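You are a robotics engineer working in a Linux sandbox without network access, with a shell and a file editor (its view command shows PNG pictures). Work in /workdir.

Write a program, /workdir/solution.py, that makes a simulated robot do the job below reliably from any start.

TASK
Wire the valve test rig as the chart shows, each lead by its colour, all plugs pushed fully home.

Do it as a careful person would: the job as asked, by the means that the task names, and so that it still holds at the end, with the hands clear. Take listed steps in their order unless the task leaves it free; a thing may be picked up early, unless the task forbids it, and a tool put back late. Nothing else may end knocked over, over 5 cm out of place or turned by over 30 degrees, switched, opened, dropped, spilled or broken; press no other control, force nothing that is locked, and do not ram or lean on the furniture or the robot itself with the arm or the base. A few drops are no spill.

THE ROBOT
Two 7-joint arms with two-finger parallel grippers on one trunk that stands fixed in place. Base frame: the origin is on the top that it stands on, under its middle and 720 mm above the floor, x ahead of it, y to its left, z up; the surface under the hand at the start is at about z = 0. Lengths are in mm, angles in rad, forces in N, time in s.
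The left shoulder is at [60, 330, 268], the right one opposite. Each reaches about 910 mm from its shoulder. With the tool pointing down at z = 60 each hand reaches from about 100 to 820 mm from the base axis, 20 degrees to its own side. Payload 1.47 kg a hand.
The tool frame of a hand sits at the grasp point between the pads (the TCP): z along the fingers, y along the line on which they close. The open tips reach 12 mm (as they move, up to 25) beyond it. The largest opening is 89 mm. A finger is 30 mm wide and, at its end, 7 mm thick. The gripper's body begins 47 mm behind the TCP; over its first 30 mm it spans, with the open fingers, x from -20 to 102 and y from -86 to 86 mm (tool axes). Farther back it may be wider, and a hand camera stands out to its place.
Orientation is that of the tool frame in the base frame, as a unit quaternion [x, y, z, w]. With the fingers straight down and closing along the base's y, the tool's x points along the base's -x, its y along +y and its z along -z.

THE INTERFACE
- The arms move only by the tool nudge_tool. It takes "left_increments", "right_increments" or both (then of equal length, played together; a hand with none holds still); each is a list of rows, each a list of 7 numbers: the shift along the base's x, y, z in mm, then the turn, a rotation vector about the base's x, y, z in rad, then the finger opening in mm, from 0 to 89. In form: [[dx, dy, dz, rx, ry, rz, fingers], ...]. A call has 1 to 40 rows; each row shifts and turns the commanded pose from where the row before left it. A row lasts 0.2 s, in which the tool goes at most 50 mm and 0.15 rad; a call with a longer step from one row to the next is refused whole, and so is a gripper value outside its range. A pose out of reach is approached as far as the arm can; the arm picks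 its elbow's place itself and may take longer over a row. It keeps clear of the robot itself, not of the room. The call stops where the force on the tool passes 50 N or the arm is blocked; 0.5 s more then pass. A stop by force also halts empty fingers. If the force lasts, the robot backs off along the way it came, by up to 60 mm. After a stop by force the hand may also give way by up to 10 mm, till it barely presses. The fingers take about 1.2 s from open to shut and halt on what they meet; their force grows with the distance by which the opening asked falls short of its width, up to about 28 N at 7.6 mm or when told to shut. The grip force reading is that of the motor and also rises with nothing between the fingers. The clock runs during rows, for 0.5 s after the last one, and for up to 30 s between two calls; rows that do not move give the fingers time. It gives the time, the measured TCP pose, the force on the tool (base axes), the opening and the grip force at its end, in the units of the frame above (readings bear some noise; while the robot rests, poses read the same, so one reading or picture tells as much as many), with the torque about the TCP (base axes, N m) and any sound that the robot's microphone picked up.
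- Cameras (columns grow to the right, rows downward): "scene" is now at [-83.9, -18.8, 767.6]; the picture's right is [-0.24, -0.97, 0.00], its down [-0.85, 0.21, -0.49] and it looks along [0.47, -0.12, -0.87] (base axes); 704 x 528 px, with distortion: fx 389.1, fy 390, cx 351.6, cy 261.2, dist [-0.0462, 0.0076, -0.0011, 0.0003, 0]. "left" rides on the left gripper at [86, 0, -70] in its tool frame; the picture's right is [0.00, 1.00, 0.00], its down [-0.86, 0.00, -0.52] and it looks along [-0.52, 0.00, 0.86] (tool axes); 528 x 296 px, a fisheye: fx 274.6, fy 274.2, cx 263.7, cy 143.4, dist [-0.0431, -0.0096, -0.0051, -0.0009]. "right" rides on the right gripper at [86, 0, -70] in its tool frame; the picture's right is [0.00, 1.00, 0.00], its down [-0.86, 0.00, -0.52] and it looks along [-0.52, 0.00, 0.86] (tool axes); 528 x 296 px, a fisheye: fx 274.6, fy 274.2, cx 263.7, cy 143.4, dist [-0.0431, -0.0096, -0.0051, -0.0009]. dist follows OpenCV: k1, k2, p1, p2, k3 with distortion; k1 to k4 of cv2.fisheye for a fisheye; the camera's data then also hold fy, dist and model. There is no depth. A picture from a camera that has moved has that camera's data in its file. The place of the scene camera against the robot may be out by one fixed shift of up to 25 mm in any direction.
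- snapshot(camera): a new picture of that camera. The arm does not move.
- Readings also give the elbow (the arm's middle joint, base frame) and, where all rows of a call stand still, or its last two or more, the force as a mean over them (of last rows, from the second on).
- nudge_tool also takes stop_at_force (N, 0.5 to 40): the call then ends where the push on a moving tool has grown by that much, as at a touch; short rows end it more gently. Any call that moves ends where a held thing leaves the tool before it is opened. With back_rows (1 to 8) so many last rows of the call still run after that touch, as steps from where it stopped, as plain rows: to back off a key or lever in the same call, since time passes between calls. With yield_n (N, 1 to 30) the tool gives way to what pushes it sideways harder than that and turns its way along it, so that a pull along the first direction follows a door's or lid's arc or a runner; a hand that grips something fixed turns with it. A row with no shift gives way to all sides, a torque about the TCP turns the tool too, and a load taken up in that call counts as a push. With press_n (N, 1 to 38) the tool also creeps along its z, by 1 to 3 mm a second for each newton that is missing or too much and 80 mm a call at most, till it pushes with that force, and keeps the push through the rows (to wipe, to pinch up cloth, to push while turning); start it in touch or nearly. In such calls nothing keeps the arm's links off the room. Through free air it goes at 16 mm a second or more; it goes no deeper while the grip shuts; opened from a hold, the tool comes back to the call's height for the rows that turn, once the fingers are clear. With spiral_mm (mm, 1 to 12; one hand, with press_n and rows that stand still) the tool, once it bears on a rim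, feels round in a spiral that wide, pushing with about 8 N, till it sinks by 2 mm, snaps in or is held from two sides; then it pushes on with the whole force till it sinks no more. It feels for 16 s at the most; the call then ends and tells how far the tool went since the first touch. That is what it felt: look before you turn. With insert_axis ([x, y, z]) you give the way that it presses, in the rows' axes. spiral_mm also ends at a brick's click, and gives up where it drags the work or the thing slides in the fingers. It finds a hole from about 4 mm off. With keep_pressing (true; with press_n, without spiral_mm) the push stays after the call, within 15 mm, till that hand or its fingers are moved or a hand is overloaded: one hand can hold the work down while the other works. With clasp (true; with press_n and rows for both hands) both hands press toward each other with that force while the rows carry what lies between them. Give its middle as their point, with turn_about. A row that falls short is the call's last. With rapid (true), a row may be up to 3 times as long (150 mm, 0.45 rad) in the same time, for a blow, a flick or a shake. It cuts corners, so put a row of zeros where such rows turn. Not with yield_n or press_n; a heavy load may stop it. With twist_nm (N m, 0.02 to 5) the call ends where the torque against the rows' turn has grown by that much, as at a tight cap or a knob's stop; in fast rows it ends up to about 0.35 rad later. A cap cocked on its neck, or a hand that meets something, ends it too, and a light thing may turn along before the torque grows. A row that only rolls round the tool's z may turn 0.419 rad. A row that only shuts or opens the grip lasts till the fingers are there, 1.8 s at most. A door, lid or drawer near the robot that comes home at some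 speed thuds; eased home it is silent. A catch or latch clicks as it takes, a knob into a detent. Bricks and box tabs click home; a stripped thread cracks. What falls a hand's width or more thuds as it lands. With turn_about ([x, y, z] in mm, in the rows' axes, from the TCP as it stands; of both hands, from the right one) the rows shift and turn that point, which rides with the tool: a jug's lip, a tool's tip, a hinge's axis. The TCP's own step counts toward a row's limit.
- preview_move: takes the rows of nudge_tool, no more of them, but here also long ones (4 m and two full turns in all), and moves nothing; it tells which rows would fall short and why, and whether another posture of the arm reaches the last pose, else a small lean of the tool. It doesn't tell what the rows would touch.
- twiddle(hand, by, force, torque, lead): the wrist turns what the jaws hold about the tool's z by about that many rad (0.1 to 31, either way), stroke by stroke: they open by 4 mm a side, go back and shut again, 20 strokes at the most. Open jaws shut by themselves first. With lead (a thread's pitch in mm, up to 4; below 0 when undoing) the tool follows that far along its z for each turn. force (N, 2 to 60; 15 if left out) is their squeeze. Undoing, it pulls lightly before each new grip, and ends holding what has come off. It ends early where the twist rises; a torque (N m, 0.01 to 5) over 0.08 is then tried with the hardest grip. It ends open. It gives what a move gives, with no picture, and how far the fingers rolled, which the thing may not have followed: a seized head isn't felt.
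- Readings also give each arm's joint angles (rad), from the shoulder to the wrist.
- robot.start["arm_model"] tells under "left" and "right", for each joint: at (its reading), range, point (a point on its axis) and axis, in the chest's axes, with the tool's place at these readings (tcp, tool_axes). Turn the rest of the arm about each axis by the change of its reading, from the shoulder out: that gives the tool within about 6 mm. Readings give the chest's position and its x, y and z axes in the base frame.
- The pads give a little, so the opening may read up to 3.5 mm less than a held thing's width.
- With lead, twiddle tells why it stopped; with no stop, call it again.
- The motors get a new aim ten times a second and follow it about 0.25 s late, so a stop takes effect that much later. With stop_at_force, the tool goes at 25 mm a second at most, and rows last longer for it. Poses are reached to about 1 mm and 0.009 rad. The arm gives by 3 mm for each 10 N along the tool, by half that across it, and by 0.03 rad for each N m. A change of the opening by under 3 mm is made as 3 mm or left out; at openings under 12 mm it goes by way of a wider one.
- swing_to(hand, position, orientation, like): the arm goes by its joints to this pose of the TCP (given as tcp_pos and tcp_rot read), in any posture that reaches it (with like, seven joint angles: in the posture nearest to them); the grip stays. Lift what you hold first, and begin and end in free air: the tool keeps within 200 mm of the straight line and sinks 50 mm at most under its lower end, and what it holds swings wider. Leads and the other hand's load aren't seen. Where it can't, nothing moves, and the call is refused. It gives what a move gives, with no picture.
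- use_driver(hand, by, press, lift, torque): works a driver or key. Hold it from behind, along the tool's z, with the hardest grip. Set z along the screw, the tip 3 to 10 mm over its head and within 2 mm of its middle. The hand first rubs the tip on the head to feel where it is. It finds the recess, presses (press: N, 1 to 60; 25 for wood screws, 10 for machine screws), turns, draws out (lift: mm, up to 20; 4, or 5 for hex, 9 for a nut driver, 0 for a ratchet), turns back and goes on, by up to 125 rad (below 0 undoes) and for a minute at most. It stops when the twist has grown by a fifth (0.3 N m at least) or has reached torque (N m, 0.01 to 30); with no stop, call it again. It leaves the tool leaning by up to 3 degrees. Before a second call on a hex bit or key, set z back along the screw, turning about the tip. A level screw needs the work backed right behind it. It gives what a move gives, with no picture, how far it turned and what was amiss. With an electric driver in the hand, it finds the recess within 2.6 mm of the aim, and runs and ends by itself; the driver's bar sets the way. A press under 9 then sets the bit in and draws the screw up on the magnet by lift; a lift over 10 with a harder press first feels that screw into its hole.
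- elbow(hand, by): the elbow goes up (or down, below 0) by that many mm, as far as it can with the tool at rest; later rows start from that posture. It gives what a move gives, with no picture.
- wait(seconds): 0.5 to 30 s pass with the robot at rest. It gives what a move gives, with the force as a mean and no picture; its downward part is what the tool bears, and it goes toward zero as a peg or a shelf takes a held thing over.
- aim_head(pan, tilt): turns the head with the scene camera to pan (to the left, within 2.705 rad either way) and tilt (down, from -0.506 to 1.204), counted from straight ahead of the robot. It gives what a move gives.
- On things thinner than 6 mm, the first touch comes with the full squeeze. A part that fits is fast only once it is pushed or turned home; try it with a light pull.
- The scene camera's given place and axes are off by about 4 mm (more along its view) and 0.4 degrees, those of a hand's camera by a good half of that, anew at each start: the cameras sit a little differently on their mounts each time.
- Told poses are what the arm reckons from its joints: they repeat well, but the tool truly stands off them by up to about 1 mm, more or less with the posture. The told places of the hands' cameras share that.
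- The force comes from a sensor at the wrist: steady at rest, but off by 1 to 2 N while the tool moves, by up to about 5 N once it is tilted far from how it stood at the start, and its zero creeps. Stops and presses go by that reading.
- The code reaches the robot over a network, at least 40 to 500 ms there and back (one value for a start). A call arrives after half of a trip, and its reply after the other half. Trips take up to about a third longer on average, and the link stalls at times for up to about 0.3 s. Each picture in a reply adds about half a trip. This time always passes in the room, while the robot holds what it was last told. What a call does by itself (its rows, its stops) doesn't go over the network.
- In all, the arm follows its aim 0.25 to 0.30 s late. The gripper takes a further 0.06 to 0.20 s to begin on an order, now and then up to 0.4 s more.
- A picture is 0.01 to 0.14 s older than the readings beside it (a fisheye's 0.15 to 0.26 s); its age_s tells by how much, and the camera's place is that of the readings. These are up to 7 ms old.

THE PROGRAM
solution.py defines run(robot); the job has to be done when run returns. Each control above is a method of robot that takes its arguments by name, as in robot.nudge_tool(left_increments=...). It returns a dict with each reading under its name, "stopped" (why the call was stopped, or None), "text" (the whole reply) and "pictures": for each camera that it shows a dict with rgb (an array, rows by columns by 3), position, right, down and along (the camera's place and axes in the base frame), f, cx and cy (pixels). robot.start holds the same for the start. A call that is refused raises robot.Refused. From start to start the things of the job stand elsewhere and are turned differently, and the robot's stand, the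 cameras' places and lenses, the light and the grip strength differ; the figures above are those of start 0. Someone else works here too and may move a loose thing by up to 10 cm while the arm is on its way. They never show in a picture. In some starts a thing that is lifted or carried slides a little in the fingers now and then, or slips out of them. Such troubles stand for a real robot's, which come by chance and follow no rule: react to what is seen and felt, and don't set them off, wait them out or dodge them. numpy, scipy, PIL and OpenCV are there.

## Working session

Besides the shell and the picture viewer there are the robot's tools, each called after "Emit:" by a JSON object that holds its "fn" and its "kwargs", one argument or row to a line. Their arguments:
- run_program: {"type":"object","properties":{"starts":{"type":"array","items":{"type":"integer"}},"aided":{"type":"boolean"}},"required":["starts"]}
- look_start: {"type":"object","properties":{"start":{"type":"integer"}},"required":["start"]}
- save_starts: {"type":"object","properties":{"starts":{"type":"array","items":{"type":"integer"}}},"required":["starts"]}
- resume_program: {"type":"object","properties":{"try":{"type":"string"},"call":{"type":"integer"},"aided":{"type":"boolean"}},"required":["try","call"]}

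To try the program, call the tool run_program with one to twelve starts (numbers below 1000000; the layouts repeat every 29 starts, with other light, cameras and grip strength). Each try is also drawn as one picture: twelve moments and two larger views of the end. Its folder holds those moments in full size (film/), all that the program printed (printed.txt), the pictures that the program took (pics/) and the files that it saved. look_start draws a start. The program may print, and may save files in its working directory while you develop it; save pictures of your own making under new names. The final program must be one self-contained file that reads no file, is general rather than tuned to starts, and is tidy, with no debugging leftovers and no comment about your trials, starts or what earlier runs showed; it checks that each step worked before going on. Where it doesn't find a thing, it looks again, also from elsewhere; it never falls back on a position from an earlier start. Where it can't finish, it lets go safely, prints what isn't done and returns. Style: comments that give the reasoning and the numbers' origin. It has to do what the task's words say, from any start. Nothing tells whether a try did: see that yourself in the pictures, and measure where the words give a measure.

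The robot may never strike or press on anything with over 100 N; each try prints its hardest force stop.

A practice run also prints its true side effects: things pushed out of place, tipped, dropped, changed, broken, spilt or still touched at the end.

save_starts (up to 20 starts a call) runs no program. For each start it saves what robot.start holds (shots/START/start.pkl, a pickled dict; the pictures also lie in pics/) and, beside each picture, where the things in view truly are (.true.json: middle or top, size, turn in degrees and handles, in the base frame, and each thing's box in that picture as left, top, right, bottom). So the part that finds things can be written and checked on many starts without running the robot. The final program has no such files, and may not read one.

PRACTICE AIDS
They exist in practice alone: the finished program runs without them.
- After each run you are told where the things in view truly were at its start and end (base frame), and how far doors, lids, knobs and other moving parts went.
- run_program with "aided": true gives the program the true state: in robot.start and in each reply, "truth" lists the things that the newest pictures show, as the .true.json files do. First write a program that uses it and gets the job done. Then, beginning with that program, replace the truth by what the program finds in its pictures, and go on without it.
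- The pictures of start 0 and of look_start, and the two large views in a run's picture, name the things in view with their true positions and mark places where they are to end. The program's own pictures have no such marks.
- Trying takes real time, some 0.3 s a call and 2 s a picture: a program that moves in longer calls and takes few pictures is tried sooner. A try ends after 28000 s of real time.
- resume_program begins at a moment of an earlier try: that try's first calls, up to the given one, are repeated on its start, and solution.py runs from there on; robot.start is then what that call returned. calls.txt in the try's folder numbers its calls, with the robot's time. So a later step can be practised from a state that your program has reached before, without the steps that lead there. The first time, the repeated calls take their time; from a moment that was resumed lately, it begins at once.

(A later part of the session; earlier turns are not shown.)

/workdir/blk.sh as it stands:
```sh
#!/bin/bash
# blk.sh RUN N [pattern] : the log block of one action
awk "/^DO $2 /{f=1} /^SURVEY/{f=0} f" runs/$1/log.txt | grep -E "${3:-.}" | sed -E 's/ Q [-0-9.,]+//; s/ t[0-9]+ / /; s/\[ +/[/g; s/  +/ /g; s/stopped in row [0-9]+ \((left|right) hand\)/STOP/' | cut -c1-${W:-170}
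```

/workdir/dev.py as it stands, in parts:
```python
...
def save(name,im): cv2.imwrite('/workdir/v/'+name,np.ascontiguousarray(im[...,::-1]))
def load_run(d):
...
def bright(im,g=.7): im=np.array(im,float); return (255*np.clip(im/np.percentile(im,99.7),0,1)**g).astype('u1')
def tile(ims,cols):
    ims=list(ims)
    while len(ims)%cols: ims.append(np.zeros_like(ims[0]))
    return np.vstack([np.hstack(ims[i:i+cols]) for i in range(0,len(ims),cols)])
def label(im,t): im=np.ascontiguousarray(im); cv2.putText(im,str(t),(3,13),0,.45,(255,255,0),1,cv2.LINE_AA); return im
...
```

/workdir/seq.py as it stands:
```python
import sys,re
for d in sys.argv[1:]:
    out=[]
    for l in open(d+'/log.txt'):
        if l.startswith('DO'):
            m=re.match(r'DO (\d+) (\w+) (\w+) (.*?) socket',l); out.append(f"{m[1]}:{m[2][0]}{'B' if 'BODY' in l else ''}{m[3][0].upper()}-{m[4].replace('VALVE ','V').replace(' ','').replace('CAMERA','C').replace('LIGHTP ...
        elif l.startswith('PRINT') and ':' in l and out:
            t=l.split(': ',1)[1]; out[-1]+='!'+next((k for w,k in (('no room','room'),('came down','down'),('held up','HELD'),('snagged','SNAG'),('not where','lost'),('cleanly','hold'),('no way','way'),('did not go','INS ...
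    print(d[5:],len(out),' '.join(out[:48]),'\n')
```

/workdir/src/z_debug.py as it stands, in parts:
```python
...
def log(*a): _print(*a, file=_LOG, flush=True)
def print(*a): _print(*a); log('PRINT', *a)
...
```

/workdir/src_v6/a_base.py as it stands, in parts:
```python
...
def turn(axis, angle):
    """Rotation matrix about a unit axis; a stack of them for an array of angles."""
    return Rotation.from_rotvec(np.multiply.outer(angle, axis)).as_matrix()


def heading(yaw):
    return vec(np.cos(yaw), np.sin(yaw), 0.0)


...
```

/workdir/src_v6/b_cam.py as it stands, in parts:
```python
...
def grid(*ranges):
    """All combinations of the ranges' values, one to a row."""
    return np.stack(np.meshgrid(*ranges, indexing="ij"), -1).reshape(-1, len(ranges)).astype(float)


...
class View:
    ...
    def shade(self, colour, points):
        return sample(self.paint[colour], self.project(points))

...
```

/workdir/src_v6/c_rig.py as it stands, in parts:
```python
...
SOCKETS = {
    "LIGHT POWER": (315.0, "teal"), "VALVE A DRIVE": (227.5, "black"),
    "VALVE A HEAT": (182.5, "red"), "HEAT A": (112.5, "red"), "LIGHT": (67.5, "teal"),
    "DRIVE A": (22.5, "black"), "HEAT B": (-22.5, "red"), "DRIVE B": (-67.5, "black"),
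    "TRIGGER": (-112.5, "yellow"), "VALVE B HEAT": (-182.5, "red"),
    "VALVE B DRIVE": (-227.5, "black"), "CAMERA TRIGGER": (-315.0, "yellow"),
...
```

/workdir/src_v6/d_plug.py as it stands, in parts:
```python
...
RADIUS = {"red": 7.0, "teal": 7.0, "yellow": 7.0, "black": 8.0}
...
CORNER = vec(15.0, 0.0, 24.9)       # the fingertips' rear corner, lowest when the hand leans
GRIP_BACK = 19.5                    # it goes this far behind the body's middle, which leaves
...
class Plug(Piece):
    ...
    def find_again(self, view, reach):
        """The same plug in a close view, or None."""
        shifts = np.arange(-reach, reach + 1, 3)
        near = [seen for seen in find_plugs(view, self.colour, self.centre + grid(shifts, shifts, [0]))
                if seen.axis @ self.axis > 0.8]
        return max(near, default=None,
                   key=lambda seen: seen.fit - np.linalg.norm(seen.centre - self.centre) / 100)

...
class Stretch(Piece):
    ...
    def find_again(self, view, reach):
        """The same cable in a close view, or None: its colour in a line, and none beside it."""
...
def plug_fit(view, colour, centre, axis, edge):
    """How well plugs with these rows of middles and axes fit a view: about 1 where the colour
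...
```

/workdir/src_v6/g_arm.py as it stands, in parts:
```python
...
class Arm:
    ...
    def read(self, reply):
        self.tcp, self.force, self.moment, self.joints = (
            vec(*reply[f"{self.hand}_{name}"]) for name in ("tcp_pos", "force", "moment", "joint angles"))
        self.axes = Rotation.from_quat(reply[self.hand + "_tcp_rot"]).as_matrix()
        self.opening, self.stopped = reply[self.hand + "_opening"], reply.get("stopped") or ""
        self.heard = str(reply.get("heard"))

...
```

```bash
cd /workdir && python3 seq.py runs/032_start* | grep . ; grep "INSPECT.*False" runs/032_start*/log.txt; for d in runs/032_start*; do echo $d snaps $(grep -c "HEARD.*snap" $d/log.txt) shoves $(grep -c "shove<" $d/log.txt) refused $(grep -c REFUSED $d/log.txt) heard $(grep -o "HEARD [a-z ,]*" $d/log.txt | sort | uniq -c | tr '\n' ' '); done
cat > t72.py <<'E'
from dev import *
ims=[]
for d in sys.argv[1:]:
    rig,M,view=load_run(d)
    ns=[n for n,m in M.items() if 'inspect' in m['who']][-4:]
    for n in ns: ims.append(label(bright(cv2.resize(view(n).picture['rgb'][10:230,80:450],None,fx=1.1,fy=1.1)),d[-3:]))
save('a.png',tile(ims,4))
E
python3 t72.py runs/032_start{170,171,166,169,149,160}
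```

```text
032_start149 15 39:tL-DRIVEA 72:cR-HEATA 123:cL-DRIVEB 177:cL-TRIGGER 227:cR-LIGHT 277:cR-DRIVEA 338:cL-HEATB 389:cL-VAHEAT 442:tBL-VBHEAT 477:cR-VBHEAT 550:cL-VADRIVE 616:cR-VBDRIVE 675:cL-LP!lost 699:cL-LP 753:cR-CTRIGGER 
032_start158 18 39:tL-HEATA 73:tL-LIGHT 106:cR-HEATA!lost 134:cR-HEATA!lost 163:cL-DRIVEB 219:cL-TRIGGER 272:cL-HEATB 321:cR-DRIVEA 380:cR-LIGHT 435:cL-VAHEAT 491:cR-VBHEAT 542:cR-VBDRIVE 600:cR-CTRIGGER 647:cL-LP 695:cL-VADRIVE 754:cR-HEATA!room 769:tL-HEATA 802:cR-HEATA 
032_start160 17 49:tBL-TRIGGER 84:cR-HEATA!room 109:tL-HEATA 148:cL-HEATA 231:cR-TRIGGER 292:tR-CTRIGGER 324:cR-DRIVEB 396:cR-LIGHT 449:cR-DRIVEA 513:cR-HEATB 583:cL-VAHEAT 639:cL-VADRIVE 696:tR-VBHEAT 745:cR-VBHEAT 800:cR-VBDRIVE 864:cL-LP 914:cR-CTRIGGER 
032_start162 16 39:tBL-TRIGGER 68:cR-HEATA 118:tBL-VAHEAT 149:cL-TRIGGER 200:tR-CTRIGGER 231:cL-DRIVEB 287:cR-LIGHT 341:cR-DRIVEA 399:cL-HEATB 449:cL-VAHEAT 505:tL-VBHEAT 540:cL-VBHEAT 593:cL-VADRIVE 648:cR-VBDRIVE 705:cL-LP 755:cR-CTRIGGER 
032_start163 19 42:tL-HEATA 73:cR-HEATA 121:tL-VAHEAT 152:cL-TRIGGER 201:cL-DRIVEB 258:cR-LIGHT 308:cR-DRIVEA 365:cL-HEATB!way 393:cL-HEATB!way 421:tBR-HEATB 450:cL-VAHEAT!down 473:cR-VBHEAT 533:cL-VADRIVE 592:cR-VBDRIVE 653:cR-CTRIGGER 701:cL-LP 750:tBL-VAHEAT 781:cL-HEATB 839:cL-VAHEAT 
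032_start165 14 40:tBL-HEATA 72:cR-HEATA 123:cL-TRIGGER 171:tBR-CTRIGGER 202:cL-DRIVEB 257:cR-LIGHT 304:cR-DRIVEA 360:cL-HEATB 410:cL-VAHEAT 464:cR-VBHEAT 532:cL-VADRIVE 587:cR-VBDRIVE 653:cL-LP 701:cR-CTRIGGER 
032_start166 25 39:tL-HEATA 71:tL-DRIVEA 104:cL-TRIGGER 158:cL-DRIVEB 212:cR-LIGHT!down 236:cR-HEATA 292:tL-VAHEAT!SNAG 329:tL-VAHEAT 364:cL-HEATB 414:tL-LIGHT 445:cR-DRIVEA 502:cR-LIGHT 553:cL-VAHEAT!lost 581:cR-VBHEAT 654:cR-VBDRIVE!lost 685:cR-VBDRIVE 749:cR-CTRIGGER 802:cL-VADRIVE 858:cL-LP 908:cL-VAHEAT!room 923:tL-VAHEAT 956:cL-VAHEAT 1044:pR-DRIVEB 1077:pL-HEATA 1110:pR-TRIGGER 
032_start168 13 50:tBR-TRIGGER 85:cR-HEATA 142:cR-TRIGGER 195:cR-DRIVEB 267:cR-LIGHT 321:cR-DRIVEA 386:cR-HEATB 458:cL-VAHEAT 512:cR-VBHEAT 570:cL-VADRIVE 627:cR-VBDRIVE 692:cL-LP 742:cR-CTRIGGER 
032_start169 19 39:tBL-TRIGGER 74:tBL-HEATA 108:cL-TRIGGER 162:tL-CTRIGGER 194:cL-DRIVEB 249:cL-HEATB 301:cR-HEATA 351:cR-LIGHT 406:cR-DRIVEA 462:cL-VAHEAT!down 485:tL-VAHEAT 516:cL-VAHEAT 571:cR-VBHEAT!down 599:cL-VADRIVE 659:cR-VBDRIVE 722:tR-VBHEAT 755:cR-VBHEAT 830:cL-LP 878:cR-CTRIGGER 
032_start170 20 39:cR-HEATA 86:cR-LIGHT 137:cR-DRIVEA 196:cR-HEATB!lost 225:cR-HEATB 297:tL-DRIVEB 336:cL-DRIVEB 393:cL-TRIGGER!down 416:tL-TRIGGER 448:cL-TRIGGER 512:cL-VAHEAT 568:cR-VBHEAT 620:cL-VADRIVE 677:tBL-VBDRIVE 710:tL-VBDRIVE 743:tBR-VBDRIVE 783:cL-LP 836:cR-CTRIGGER 885:cR-VBDRIVE!way 919:cL-VBDRIVE 
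032_start171 18 39:cR-HEATA 87:tBL-VAHEAT 118:cL-TRIGGER 168:cL-DRIVEB 268:cR-LIGHT 317:cR-DRIVEA 384:cL-HEATB 440:cL-VAHEAT 490:cR-VBHEAT!down 520:tL-VBHEAT 550:cR-VBHEAT 600:cL-VADRIVE 665:tL-VBDRIVE 698:cR-VBDRIVE 761:cL-LP 813:cR-CTRIGGER!down 836:tR-CTRIGGER 867:cR-CTRIGGER 
032_start172 20 39:tL-HEATB 70:cL-DRIVEB 127:cL-TRIGGER 178:cL-HEATB 231:cR-HEATA 279:cR-LIGHT 339:cR-DRIVEA 398:cL-VAHEAT!down 421:tL-VAHEAT 452:cL-VAHEAT 509:tR-VBHEAT 553:tR-VBHEAT 590:cR-VBHEAT 640:cL-VADRIVE 695:cR-VBDRIVE!way 730:cR-VBDRIVE!down 753:tR-VBDRIVE 785:cL-LP 834:cR-CTRIGGER 889:cR-VBDRIVE 
runs/032_start149 snaps 12 shoves 0 refused 0 heard 12 HEARD snap
runs/032_start158 snaps 12 shoves 0 refused 0 heard 12 HEARD snap
runs/032_start160 snaps 12 shoves 0 refused 0 heard 12 HEARD snap
runs/032_start162 snaps 12 shoves 0 refused 0 heard 12 HEARD snap
runs/032_start163 snaps 12 shoves 0 refused 0 heard 12 HEARD snap
runs/032_start165 snaps 12 shoves 0 refused 0 heard 12 HEARD snap
runs/032_start166 snaps 12 shoves 0 refused 0 heard 12 HEARD snap
runs/032_start168 snaps 12 shoves 0 refused 1 heard 12 HEARD snap
runs/032_start169 snaps 12 shoves 0 refused 0 heard 12 HEARD snap
runs/032_start170 snaps 12 shoves 0 refused 0 heard 12 HEARD snap
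runs/032_start171 snaps 12 shoves 0 refused 0 heard 12 HEARD snap
runs/032_start172 snaps 12 shoves 0 refused 0 heard 12 HEARD snap
```

View /workdir/v/a.png

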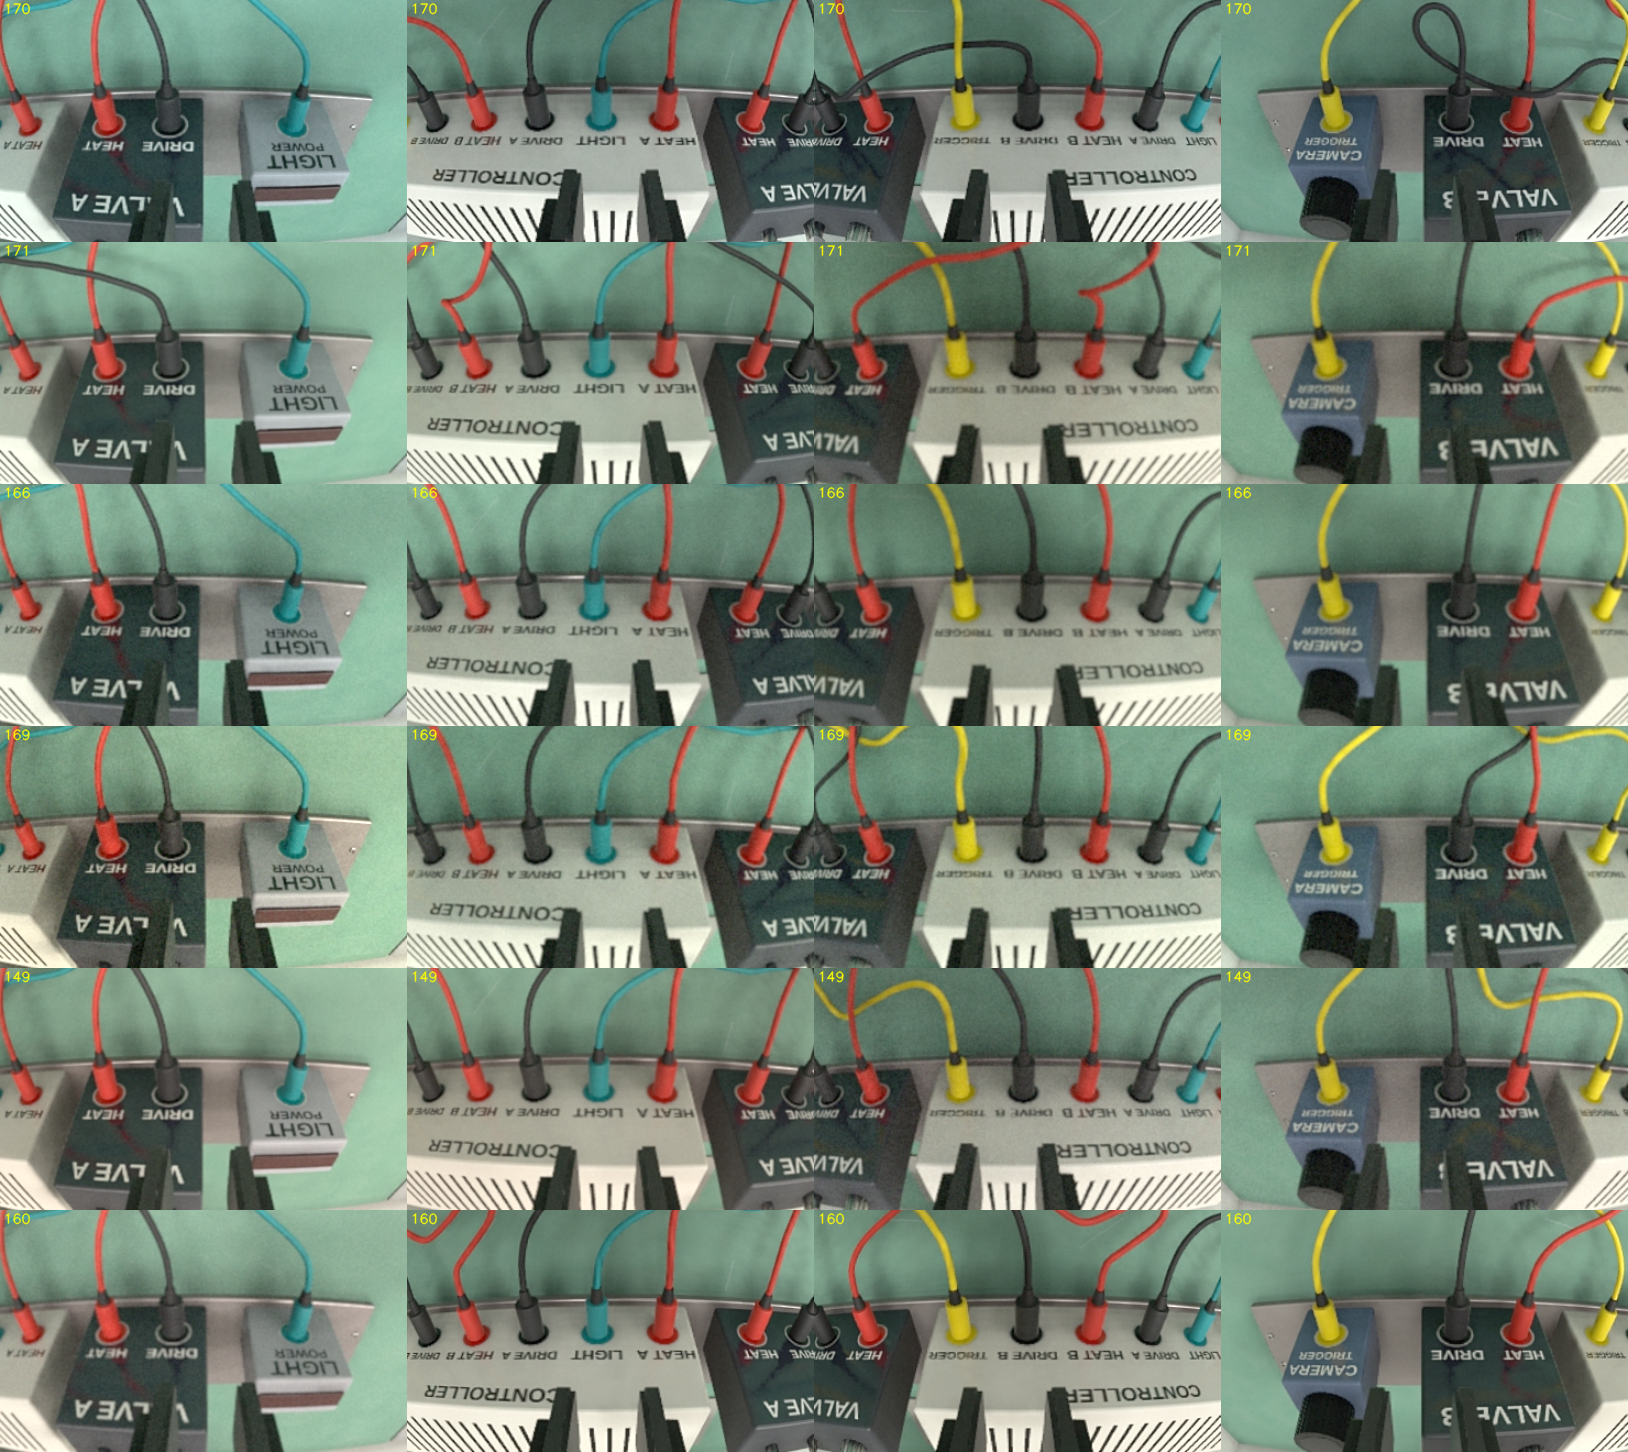

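```bash
cd /workdir && cp -r src src_v6b && for a in "149 675" "158 106" "158 134" "166 553" "166 654" "170 196" "163 365" "170 885" "172 695"; do set -- $a; W=190 ./blk.sh 032_start$1 $2 "DO|land|touch|take|PRINT|come_near|comb|snap|travel|lift|connect l|connect r" | grep -v "approach<\|park<\|survey" | head -24; echo; done
```

```text
DO 675 connect left LIGHT POWER socket [422.3 325.5 40. ] aim [-0.2 0.1 -0.1] [-158.8 344.5 27.1 91.4 10. 0. ]
682 hover<connect l nudge [0. 0. 0.] -> [263.3 354.4 102.4] [91.2 -0. -10. ] F [0.5 -0.2 0.6] M [1 9 0] op 23.8 g 0.0 gap 92 q4 2.64 q7 2.00 
683 hover<connect snap left
684 travel<come_near l swing -> [259.2 346.5 70.1] [90.7 1.7 -7.9] F [0.4 -0.3 0.4] M [2 8 0] op 23.8 g 0.0 gap 94 q4 2.65 q7 2.00 
685 travel<come_near l swing -> [263.5 354.3 52.3] [90.8 0. -10.1] F [1. -0.4 0.4] M [5 16 1] op 23.8 g 0.1 gap 83 q4 2.67 q7 2.09 
686 come_near<connect l nudge [0. 0. 0.] -> [263.4 354.3 52.4] [90.8 0. -10.1] F [1. -0.4 0.4] M [3 16 1] op 23.8 g 0.0 gap 83 q4 2.67 q7 2.09 
687 come_near<connect snap left
PRINT LIGHT POWER: the lead is not where it was seen

DO 106 connect right HEAT A socket [423.3 -25.5 40. ] aim [0. 0. 0.] [-96.2 149.4 27.1 -68.6 10. 0. ]
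112 hover<connect r nudge [0. 0. 0.] -> [313. 11.5 102. ] [-68.4 0.1 -10.1] F [0.1 0.9 0.1] M [-13 1 -1] op 24.0 g 0.1 gap 131 q4 2.28 q7 -0.69 
113 hover<connect snap right
114 travel<come_near r swing -> [322.9 12.7 52.1] [-67.2 -0.1 -10.1] F [0.2 0.7 -0.1] M [-10 2 -1] op 24.0 g 0.2 gap 119 q4 2.27 q7 -0.60 
115 come_near<connect r nudge [0. 0. 0.] -> [322.9 12.5 52.3] [-67.2 -0.1 -10.1] F [0.1 0.9 0.2] M [-14 0 -1] op 24.0 g 0.0 gap 120 q4 2.27 q7 -0.60 
116 come_near<connect snap right
117 comb<connect r nudge stop [9.8 -11.7 -0.2] -> [332.7 0.3 52. ] [-67.2 -0.1 -10.1] F [0.1 0.7 0.3] M [-10 1 -1] op 24.0 g 0.1 gap 112 q4 2.29 q7 -0.64 
118 land<comb r nudge stop [0. 0.5 -6.9] -> [332.6 1.1 45.1] [-67.2 -0.1 -10.1] F [0.3 0.8 0.3] M [-12 4 -1] op 24.0 g 0.0 gap 107 q4 2.29 q7 -0.62 
119 touch_down<<genexpr> r nudge stop [0.1 -0.3 -22. ] -> [333.2 0.8 27.1] [-67.2 0. -9.6] F [0. 0.7 0.8] M [-13 3 -1] op 24.0 g 0.4 gap 97 q4 2.29 q7 -0.58 STOP: the force on the tool chang
120 comb<connect r nudge [0. 0. 1.5] -> [333.2 0.8 28.1] [-67.1 0.2 -9.6] F [0.3 0.7 0.5] M [-10 4 -2] op 24.0 g 0.1 gap 97 q4 2.29 q7 -0.58 
121 comb<connect r nudge stop [-4.7 11.1 0. ] -> [328.1 12.2 28.6] [-67.1 0.2 -9.6] F [0.1 0.4 0.4] M [-10 0 0] op 24.0 g 0.1 gap 102 q4 2.27 q7 -0.56 
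122 comb<connect r nudge [0. 0. 0.] -> [328.1 12.1 28.6] [-67.1 0.2 -9.6] F [0.2 0.4 0.1] M [-9 1 -1] op 24.0 g 0.2 gap 102 q4 2.27 q7 -0.56 
123 comb<connect snap right
PRINT HEAT A: the lead is not where it was seen

DO 134 connect right HEAT A socket [423.3 -25.5 40. ] aim [0. 0. 0.] [-95.6 148.2 27.1 -68.6 10. 0. ]
140 hover<connect r nudge [0. 0. 0.] -> [313. 9.6 102.4] [-68.5 0.1 -10.2] F [0.3 0.7 0.2] M [-10 4 -1] op 24.0 g 0.0 gap 130 q4 2.28 q7 -0.69 
141 hover<connect snap right
142 travel<come_near r swing -> [322.8 11.2 51.7] [-66.6 0.1 -10. ] F [0.7 0.3 -0.1] M [-7 9 -2] op 24.0 g 0.1 gap 119 q4 2.28 q7 -0.65 
143 come_near<connect r nudge [0. 0. 0.] -> [323.6 11. 52.2] [-66.6 0. -9.9] F [0.3 0.6 0.3] M [-10 5 -1] op 24.0 g 0.0 gap 119 q4 2.28 q7 -0.65 
144 come_near<connect snap right
145 comb<connect r nudge stop [14.6 -22.2 -0.1] -> [338.2 -10.8 52.3] [-65.5 -0. -10. ] F [0.5 0.6 0.1] M [-8 7 -1] op 24.0 g 0.1 gap 109 q4 2.32 q7 -0.73 
146 land<comb r nudge stop [-0. -0.4 -7.2] -> [337.6 -10.8 45.4] [-65.9 -0.1 -10. ] F [0.1 0.3 0. ] M [-4 1 -1] op 24.0 g 0.1 gap 104 q4 2.32 q7 -0.70 
147 touch_down<<genexpr> r nudge stop [0.6 -0.4 -22.3] -> [338.1 -10.8 27.1] [-65.5 -0.1 -10. ] F [0.2 0.3 0.6] M [-9 5 -2] op 24.0 g 0.1 gap 94 q4 2.32 q7 -0.66 STOP: the force on the tool 
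148 comb<connect r nudge [0. 0. 1.5] -> [338.1 -11. 28.4] [-65.5 -0. -10. ] F [0.2 0.5 0.1] M [-7 2 -1] op 24.0 g 0.1 gap 94 q4 2.32 q7 -0.67 
149 comb<connect r nudge stop [-9.9 21.9 0. ] -> [327.6 11. 28.3] [-65.5 -0. -10.1] F [0.4 0.3 0.3] M [-7 5 -1] op 24.0 g 0.1 gap 103 q4 2.27 q7 -0.62 
150 comb<connect r nudge [0. 0. 0.] -> [327.8 10.8 28.4] [-65.5 -0. -10. ] F [0.3 0.6 0. ] M [-10 2 -1] op 24.0 g 0.1 gap 103 q4 2.27 q7 -0.62 
151 comb<connect snap right
PRINT HEAT A: the lead is not where it was seen

DO 553 connect left VALVE A HEAT socket [419.7 143.7 40. ] aim [-1. -0.7 -0.2] [-111.9 216.3 27.8 36.4 14. 0. ]
554 hover<connect l nudge [0. 0. 0.] -> [280.4 358.2 449.8] [33.1 -0.1 20.1] F [0.4 -0.3 0.4] M [4 -1 0] op 23.5 g 0.1 gap 256 q4 1.82 q7 -2.40 
559 hover<connect l nudge [0. 0. 0.] -> [292.3 176.8 102.8] [36.6 -0. -14. ] F [0.5 -0.5 0.2] M [6 8 5] op 23.5 g 0.0 gap 121 q4 2.92 q7 -1.45 
560 hover<connect snap left
561 travel<come_near l swing -> [305.1 176.1 52.7] [35.6 -0.1 -14. ] F [0.3 -0.2 0.1] M [4 6 3] op 23.5 g 0.0 gap 119 q4 2.92 q7 -1.36 
562 come_near<connect l nudge [0. 0. 0.] -> [304.9 176.4 52.5] [35.8 -0. -14. ] F [0.4 -0.2 0.5] M [2 7 3] op 23.5 g 0.1 gap 119 q4 2.92 q7 -1.36 
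563 come_near<connect snap left
564 comb<connect l nudge stop [15.6 7.2 0.3] -> [320.3 183.7 53.4] [36.3 -0.1 -14. ] F [0.7 -0.6 0.5] M [7 11 5] op 23.5 g 0.1 gap 129 q4 2.89 q7 -1.40 
565 land<comb l nudge stop [0.2 -0.1 -7.6] -> [320.6 183.8 45.2] [36.8 -0. -13.9] F [0.6 -0.6 0.5] M [8 8 5] op 23.5 g 0.0 gap 129 q4 2.89 q7 -1.36 
566 touch_down<<genexpr> l nudge stop [-0.1 -0.2 -21.4] -> [321.4 183. 28.1] [36.3 0.3 -14.1] F [0.4 -0.3 1. ] M [4 12 5] op 23.5 g 0.0 gap 130 q4 2.88 q7 -1.28 STOP: the force on the tool c
567 comb<connect l nudge [0. 0. 1.5] -> [320.8 183.4 29.4] [36.3 0.3 -14.1] F [1. -0.7 0.3] M [9 14 6] op 23.5 g 0.1 gap 131 q4 2.88 q7 -1.29 
568 comb<connect l nudge stop [-9.7 -7.1 0. ] -> [310.9 176.6 29.4] [36.3 0.3 -14.1] F [0.6 -0.9 0.4] M [12 8 6] op 23.5 g 0.1 gap 126 q4 2.89 q7 -1.26 
569 comb<connect l nudge [0. 0. 0.] -> [311.1 176.7 29.3] [36.3 0.3 -14.1] F [0.6 -0.9 0.3] M [13 8 6] op 23.5 g 0.1 gap 126 q4 2.89 q7 -1.26 
570 comb<connect snap left
PRINT VALVE A HEAT: the lead is not where it was seen

DO 654 connect right VALVE B DRIVE socket [423.1 -266.2 40. ] aim [1.5 0.7 -0.1] [-156.4 -344.4 27.8 -89.3 14. 0. ]
661 hover<connect r nudge [0. 0. 0.] -> [267.5 -384.3 103.2] [-89.3 -0. -14.1] F [-0.3 0.3 0.3] M [-5 -7 0] op 23.5 g 0.1 gap 113 q4 2.66 q7 2.12 
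662 hover<connect snap right
663 travel<come_near r swing -> [268.4 -381.2 52.5] [-90.7 -0. -13.9] F [-0.6 0.3 0.4] M [-6 -11 2] op 23.5 g 0.1 gap 76 q4 2.67 q7 2.16 
664 come_near<connect r nudge [0. 0. 0.] -> [268.5 -381.5 53.3] [-90.7 -0. -13.9] F [-0.4 0.3 0.1] M [-7 -8 0] op 23.5 g 0.0 gap 75 q4 2.67 q7 2.16 
665 come_near<connect snap right
666 comb<connect r nudge stop [0. -39. -0.5] -> [268.3 -420.6 52.5] [-88.6 -0.2 -14.3] F [-0.2 0.3 0.2] M [-6 -6 0] op 23.5 g 0.0 gap 81 q4 2.68 q7 2.02 
667 land<comb r nudge stop [0.2 0.1 -6.7] -> [268.5 -420.8 46. ] [-88.5 -0.1 -13.7] F [-0.1 0.3 0. ] M [-6 -4 -1] op 23.5 g 0.1 gap 79 q4 2.68 q7 2.00 
668 touch_down<<genexpr> r nudge stop [0. 0.3 -22.2] -> [268.5 -421.2 28.2] [-88.6 0.4 -13.9] F [-0.1 0.2 0.6] M [-6 -6 0] op 23.5 g 0.0 gap 71 q4 2.69 q7 2.03 STOP: the force on the tool ch
669 comb<connect r nudge [0. 0. 1.5] -> [268.5 -421. 29.4] [-88.6 0.4 -13.9] F [-0.2 0.4 0.1] M [-7 -6 0] op 23.5 g 0.0 gap 71 q4 2.69 q7 2.03 
670 comb<connect r nudge stop [-0.9 36. 0. ] -> [267.9 -384.7 29.2] [-88.6 0.4 -13.9] F [-0.1 0.2 0. ] M [-5 -4 -1] op 23.5 g 0.1 gap 67 q4 2.69 q7 2.17 
671 comb<connect r nudge [0. 0. 0.] -> [267.8 -384.8 29.2] [-88.6 0.4 -13.9] F [-0.1 0.1 -0.1] M [-4 -4 -1] op 23.5 g 0.1 gap 67 q4 2.69 q7 2.17 
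672 comb<connect snap right
PRINT VALVE B DRIVE: the lead is not where it was seen

DO 196 connect right HEAT B socket [424.5 -160.4 40. ] aim [-0.1 0.1 -0.2] [-99.7 -141.6 27.1 105.7 10. 0. ]
202 hover<connect r nudge [0. 0. 0.] -> [309.6 -279. 102.4] [105.7 -0.1 -10. ] F [0.3 -0.1 -0.2] M [2 3 0] op 23.6 g 0.0 gap 92 q4 2.92 q7 1.11 
203 hover<connect snap right
204 travel<come_near r swing -> [318.1 -275.9 52.5] [106.9 0. -10.3] F [0.2 0.1 -0.4] M [-2 2 0] op 23.6 g 0.1 gap 89 q4 2.93 q7 1.04 
205 come_near<connect r nudge [0. 0. 0.] -> [318.1 -275.9 52.7] [106.9 -0.1 -10.3] F [0.3 0. -0.3] M [0 5 0] op 23.6 g 0.1 gap 89 q4 2.93 q7 1.04 
206 come_near<connect snap right
207 comb<connect r nudge stop [-1.3 22.6 -0.6] -> [317.3 -252.5 51.3] [106.8 0.1 -9.8] F [0. 0. -0.3] M [0 0 -1] op 23.6 g 0.1 gap 85 q4 2.92 q7 1.11 
208 land<comb r nudge stop [-0.5 -0.8 -6.2] -> [316.8 -253.6 44.9] [106.3 0.2 -9.8] F [0. -0.2 -0.4] M [3 0 0] op 23.6 g 0.1 gap 83 q4 2.93 q7 1.10 
209 touch_down<<genexpr> r nudge stop [-0. 0.3 -21.8] -> [316.8 -253.6 28.3] [106.3 0.2 -9.8] F [0.3 -0.1 0.1] M [1 6 1] op 23.6 g 0.1 gap 83 q4 2.93 q7 1.07 STOP: the force on the tool chan
210 comb<connect r nudge [0. 0. 1.5] -> [316.6 -253.9 29.8] [106.3 -0.2 -10.3] F [0.1 -0.3 0. ] M [3 0 -1] op 23.6 g 0.0 gap 84 q4 2.93 q7 1.05 
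211 comb<connect r nudge stop [6.8 -23. 0. ] -> [323. -276.4 29.5] [106.3 -0.2 -10.3] F [-0.2 0.3 -0.4] M [-1 2 0] op 23.6 g 0.1 gap 84 q4 2.92 q7 1.00 
212 comb<connect r nudge [0. 0. 0.] -> [322.9 -276.2 29.4] [106.3 -0.2 -10.3] F [-0.1 0.1 -0.3] M [0 2 -1] op 23.6 g 0.4 gap 84 q4 2.92 q7 1.00 
213 comb<connect snap right
PRINT HEAT B: the lead is not where it was seen

DO 365 connect left HEAT B socket [424.2 -160.8 40. ] aim [0.6 0.3 0.3] [-251.4 -99.1 27.1 104.3 10. 0. ]
371 hover<connect l nudge [0. 0. 0.] -> [173.1 -236.4 102.6] [104. 0.1 -10.1] F [0.5 0. 0. ] M [0 7 2] op 24.8 g 0.1 gap 11 q4 1.50 q7 0.15 
372 hover<connect snap left
373 travel<come_near l swing -> [172.6 -231. 52. ] [104.9 -0. -10.1] F [0.5 0.1 -0.2] M [-1 7 0] op 24.8 g 0.1 gap 19 q4 1.57 q7 0.15 
374 come_near<connect l nudge [0. 0. 0.] -> [172.4 -231.1 52.3] [104.9 0. -10. ] F [0.6 0.2 -0.2] M [-1 8 2] op 24.8 g 0.1 gap 19 q4 1.57 q7 0.15 
375 come_near<connect snap left
376 land<take l nudge stop [-0.8 -1.1 -7.2] -> [171.1 -232.4 45.4] [106.1 0.1 -10. ] F [0.9 -0.2 -0.3] M [4 15 3] op 24.8 g 0.0 gap 20 q4 1.57 q7 0.17 
377 touch_down<<genexpr> l nudge stop [0.5 0.2 -22.3] -> [171.1 -232.8 28.3] [105.5 0. -10.1] F [0.2 0.6 0.6] M [-1 5 1] op 24.8 g 0.0 gap 20 q4 1.57 q7 0.17 STOP: the force on the tool chan
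378 take<connect l nudge [0. 0. 0.] -> [171.1 -232.8 28.4] [105.5 0. -10.1] F [0.6 -0.3 0. ] M [4 5 1] op 13.9 g 27.9 gap 20 q4 1.57 q7 0.17 
379 lift<connect l nudge stop [0. 0. 25.] -> [171.3 -232.7 52.9] [105.5 0. -10.1] F [0.7 0. -0.7] M [2 10 1] op 13.9 g 27.8 gap 17 q4 1.56 q7 0.17 
PRINT HEAT B: no way on for the left arm
380 touch_down<let_go l nudge stop [0. 0. -29.8] -> [171.1 -232.6 28.5] [105.5 0. -10.1] F [0.4 0.2 0. ] M [1 5 2] op 13.9 g 28.1 gap 20 q4 1.57 q7 0.17 STOP: the force on the tool changed b

DO 885 connect right VALVE B DRIVE socket [424.5 -365.4 40. ] aim [-0.1 0.1 0.1] [-256.4 -21. 27.8 142.1 14. 0. ]
894 hover<connect r nudge [0. 0. 0.] -> [167.8 -159.2 102.6] [142.1 -0.2 -14.2] F [0.1 0.1 -0.7] M [2 5 0] op 24.0 g 0.1 gap 29 q4 2.65 q7 -2.18 
895 hover<connect snap right
896 travel<come_near r swing -> [169. -158.3 52.8] [144.7 -0.1 -14.1] F [0.2 0.1 -0.3] M [1 5 0] op 24.0 g 0.1 gap 59 q4 2.68 q7 -2.34 
897 come_near<connect r nudge [0. 0. 0.] -> [169.2 -158.2 52.8] [144.7 -0.2 -14.1] F [0.2 -0.1 -0.4] M [3 4 -1] op 24.0 g 0.1 gap 59 q4 2.68 q7 -2.34 
898 come_near<connect snap right
899 land<take r nudge stop [0.3 -0.4 -7. ] -> [169.4 -158.5 46.5] [145.2 0.2 -13.8] F [0.2 0.1 -0.7] M [1 6 0] op 23.6 g 0.1 gap 62 q4 2.67 q7 -2.35 
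900 touch_down<<genexpr> r nudge stop [0.1 -0.1 -22.7] -> [169.5 -158.9 27.9] [145.2 -0.1 -14.1] F [-0.1 0.2 0.2] M [0 4 0] op 24.0 g 0.1 gap 65 q4 2.68 q7 -2.46 STOP: the force on the tool 
901 take<connect r nudge [0. 0. 0.] -> [169.4 -159.1 28. ] [145.2 -0.1 -14.1] F [-0.1 -0.3 -0.1] M [-1 4 0] op 16.1 g 27.7 gap 65 q4 2.68 q7 -2.46 
902 lift<connect r nudge stop [0. 0. 25.] -> [169.7 -159.3 52.6] [145.3 -0. -14.1] F [0.2 -0.1 -1.2] M [6 8 -1] op 16.1 g 28.1 gap 59 q4 2.67 q7 -2.35 
PRINT VALVE B DRIVE: no way on for the right arm
903 touch_down<let_go r nudge stop [0. 0. -28.8] -> [169. -158.7 28.3] [145.2 -0. -14.1] F [0. 0. -0.3] M [6 6 -2] op 16.1 g 28.1 gap 64 q4 2.69 q7 -2.46 STOP: the force on the tool changed 

DO 695 connect right VALVE B DRIVE socket [424.7 -265.7 40. ] aim [-0. 0.4 0.5] [-142.7 -349. 27.8 -87.9 14. 0. ]
700 hover<connect r nudge [0. 0. 0.] -> [282.5 -387.7 102.6] [-88. -0. -14.1] F [0.9 0.2 0.3] M [-1 12 -4] op 23.5 g 0.1 gap 96 q4 3.03 q7 -1.20 
701 hover<connect snap right
702 travel<come_near r swing -> [282.9 -384.6 52.8] [-87.5 0. -14.1] F [0.7 0. 0.4] M [3 9 -3] op 23.5 g 0.0 gap 101 q4 3.06 q7 -1.05 
703 come_near<connect r nudge [0. 0. 0.] -> [283. -384.6 53. ] [-87.5 0.1 -14.1] F [0.7 0. 0.4] M [3 9 -4] op 23.5 g 0.0 gap 101 q4 3.06 q7 -1.05 
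704 come_near<connect snap right
705 comb<connect r nudge [0. 0. 0.] -> [282.9 -384.7 53. ] [-87. 0.1 -14.1] F [0.6 -0.1 0.3] M [4 8 -3] op 3.5 g 0.1 gap 101 q4 3.06 q7 -1.06 
706 comb<connect r nudge stop [4.4 -70.2 -0.2] -> [287.1 -454.3 53. ] [-86. 0.1 -14.1] F [0.6 0.1 0. ] M [0 8 -3] op 3.5 g 0.0 gap 121 q4 3.00 q7 -1.27 
707 land<comb r nudge stop [0.2 -0.6 -7.2] -> [287.5 -454.8 45.6] [-85.5 -0.1 -14. ] F [1. -0.2 0.1] M [4 13 -5] op 3.5 g 0.2 gap 124 q4 3.00 q7 -1.25 
708 touch_down<<genexpr> r nudge stop [-0.2 -0.1 -21.8] -> [288.1 -455.2 27.8] [-85.5 -0.1 -14. ] F [1.1 0.5 1.2] M [7 13 -5] op 3.5 g 0.0 gap 130 q4 2.99 q7 -1.19 STOP: the force on the too
709 comb<connect r nudge [0. 0. 1.5] -> [288.1 -455.1 28.7] [-85.5 -0.1 -14. ] F [1. 0. 0.] M [1 14 -5] op 3.5 g 0.1 gap 130 q4 2.99 q7 -1.20 
710 comb<connect r nudge [0. 0. 0.] -> [288.2 -455.2 28.7] [-86. -0. -14.] F [0.6 -0.1 -0.1] M [2 9 -4] op 23.5 g 0.0 gap 130 q4 2.99 q7 -1.19 
711 comb<connect r nudge stop [-5.1 68.3 0. ] -> [284.2 -404.1 29.2] [-86. -0.1 -14.1] F [0.4 0.4 0.5] M [-3 5 -2] op 23.5 g 0.1 gap 119 q4 3.05 q7 -1.05 STOP: the force on the tool changed 
712 comb<connect r nudge [0. 0. 0.] -> [284.4 -404.2 29.4] [-86. -0. -14.] F [0.5 0.5 0.4] M [-4 7 -3] op 23.5 g 0.1 gap 119 q4 3.05 q7 -1.05 
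713 comb<connect snap right
714 land<take r nudge stop [-1.9 16.5 0. ] -> [283.7 -398.8 29.9] [-86. -0.1 -14.1] F [0.8 0.1 0.4] M [2 10 -4] op 23.5 g 0.0 gap 118 q4 3.05 q7 -1.04 STOP: the force on the tool changed by 
715 touch_down<<genexpr> r nudge stop [-1.2 11.1 -6.1] -> [284. -398.6 29.9] [-85.8 -0. -14. ] F [0.5 0.1 0.2] M [1 6 -2] op 23.5 g 0.0 gap 118 q4 3.05 q7 -1.04 STOP: the force on the tool c
716 take<connect r nudge [0. 0. 0.] -> [282.8 -398.6 29.6] [-85.8 -0. -14. ] F [1. 0.2 0.4] M [5 15 -4] op 15.6 g 27.4 gap 118 q4 3.06 q7 -1.04 
717 lift<connect r nudge stop [0. 0. 25.] -> [283. -398.7 54.4] [-85.8 -0. -14. ] F [0.7 0.2 0.1] M [0 8 -4] op 15.6 g 28.0 gap 105 q4 3.06 q7 -1.12 
PRINT VALVE B DRIVE: no way on for the right arm
718 touch_down<let_go r nudge stop [0. 0. -30.6] -> [283.3 -398.8 29.7] [-85.8 -0. -14. ] F [0.2 0.1 0.4] M [-2 7 -3] op 15.6 g 27.7 gap 119 q4 3.05 q7 -1.04 STOP: the force on the tool chan
```

```bash
cd /workdir && cat > t73.py <<'E'
from dev import *
import re
ims=[]; cases=[]
for d in sorted(glob.glob('runs/03[12]_start*')):
    rig,M,view=load_run(d); L=open(d+'/log.txt').read().split('\n')
    for i,l in enumerate(L):
        if l.startswith('DO'): do=l
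        m=re.match(r'(\d+) (comb<connect|come_near<connect) snap',l)
        if m and (m[2][:4]=='comb' or 'not where' in L[i+1]):
            n=int(m[1]); v=view(n); name=re.match(r'DO \d+ \w+ \w+ (.*?) socket',do)[1]; col=SOCKETS[name][1]
            tcp,axes,op=v.hand; yaw=np.arctan2(-axes[1,0],-axes[0,0]); c=(tcp+axes@CORNER)*(1,1,0)+GRIP_BACK*heading(yaw)+RADIUS[col]*Z
            p=Plug(col,c,heading(yaw)); cases.append((d,n,col,c,yaw))
            P=grid(np.arange(-12,13,1.),np.arange(-12,13,1.),np.radians(np.arange(-20,21,5.)))
            cs=c+np.c_[P[:,:2],0*P[:,0]]; ax=np.c_[np.cos(yaw+P[:,2]),np.sin(yaw+P[:,2]),0*P[:,0]]
            f=plug_fit(v,col,cs,ax,1.0); k=f.argmax()
            ring=cs[k]+24*turn(Z,np.arange(24)*np.pi/12)@X
            got=p.find_again(v,12)
            print(d[-3:],n,name,'LOST' if 'not where' in L[i+1] else 'ok','fit %.2f'%f[k],(cs[k]-c)@turn(Z,yaw),np.degrees(P[k,2]),'mat %.2f'%v.shade('mat',ring).mean(), got and '%.2f'%got.fit)
            ims.append(label(bright(v.picture['rgb'][40:280,130:400]),f"{d[-3:]} {n} {'LOST' if 'not where' in L[i+1] else ''}"))
pickle.dump(cases,open('cases73.pkl','wb'))
save('a.png',tile(ims,6))
E
python3 t73.py
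```

```text
155 327 DRIVE A ok fit 0.57 [ 1.15 -1.92  0.  ] 0.0 mat 0.22 0.57
155 975 VALVE A DRIVE ok fit 0.61 [3.04 0.88 0.  ] 0.0 mat 0.25 0.59
156 214 DRIVE B ok fit 0.75 [4.94 0.79 0.  ] 0.0 mat 0.25 0.77
157 175 DRIVE B ok fit 0.53 [-1.99 -0.18  0.  ] 5.0 mat 0.20 0.55
159 55 HEAT A ok fit 0.51 [-3.55  3.52  0.  ] 5.0 mat 0.13 0.56
149 687 LIGHT POWER LOST fit 0.53 [0. 0. 0.] 0.0 mat 0.60 0.57
158 123 HEAT A LOST fit 0.73 [0. 0. 0.] 0.0 mat 0.13 None
158 151 HEAT A LOST fit 0.66 [-4.05  0.75  0.  ] -5.0 mat 0.08 None
158 396 LIGHT ok fit 0.52 [0. 0. 0.] 0.0 mat 0.20 0.56
166 570 VALVE A HEAT LOST fit 0.74 [-1.4  -0.22  0.  ] 0.0 mat 0.08 None
166 672 VALVE B DRIVE LOST fit 0.73 [-1.    0.02  0.  ] 0.0 mat 0.14 0.78
169 367 LIGHT ok fit 0.61 [-4.    0.05  0.  ] 0.0 mat 0.18 0.67
170 213 HEAT B LOST fit 0.68 [-5.36 -0.51  0.  ] 0.0 mat 0.14 None
170 242 HEAT B ok fit 0.68 [-2.18 -0.48  0.  ] 0.0 mat 0.14 0.74
170 465 TRIGGER ok fit 0.62 [ 3.92 -0.8   0.  ] 0.0 mat 0.20 0.63
171 333 DRIVE A ok fit 0.54 [ 1.07 -0.92  0.  ] 0.0 mat 0.20 0.61
171 506 VALVE B HEAT ok fit 0.75 [-3.55  0.6   0.  ] 0.0 mat 0.17 0.81
172 297 LIGHT ok fit 0.70 [-5.3   0.95  0.  ] 0.0 mat 0.19 0.71
172 713 VALVE B DRIVE ok fit 0.69 [-12.11  -1.16   0.  ] 0.0 mat 0.35 0.83
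```

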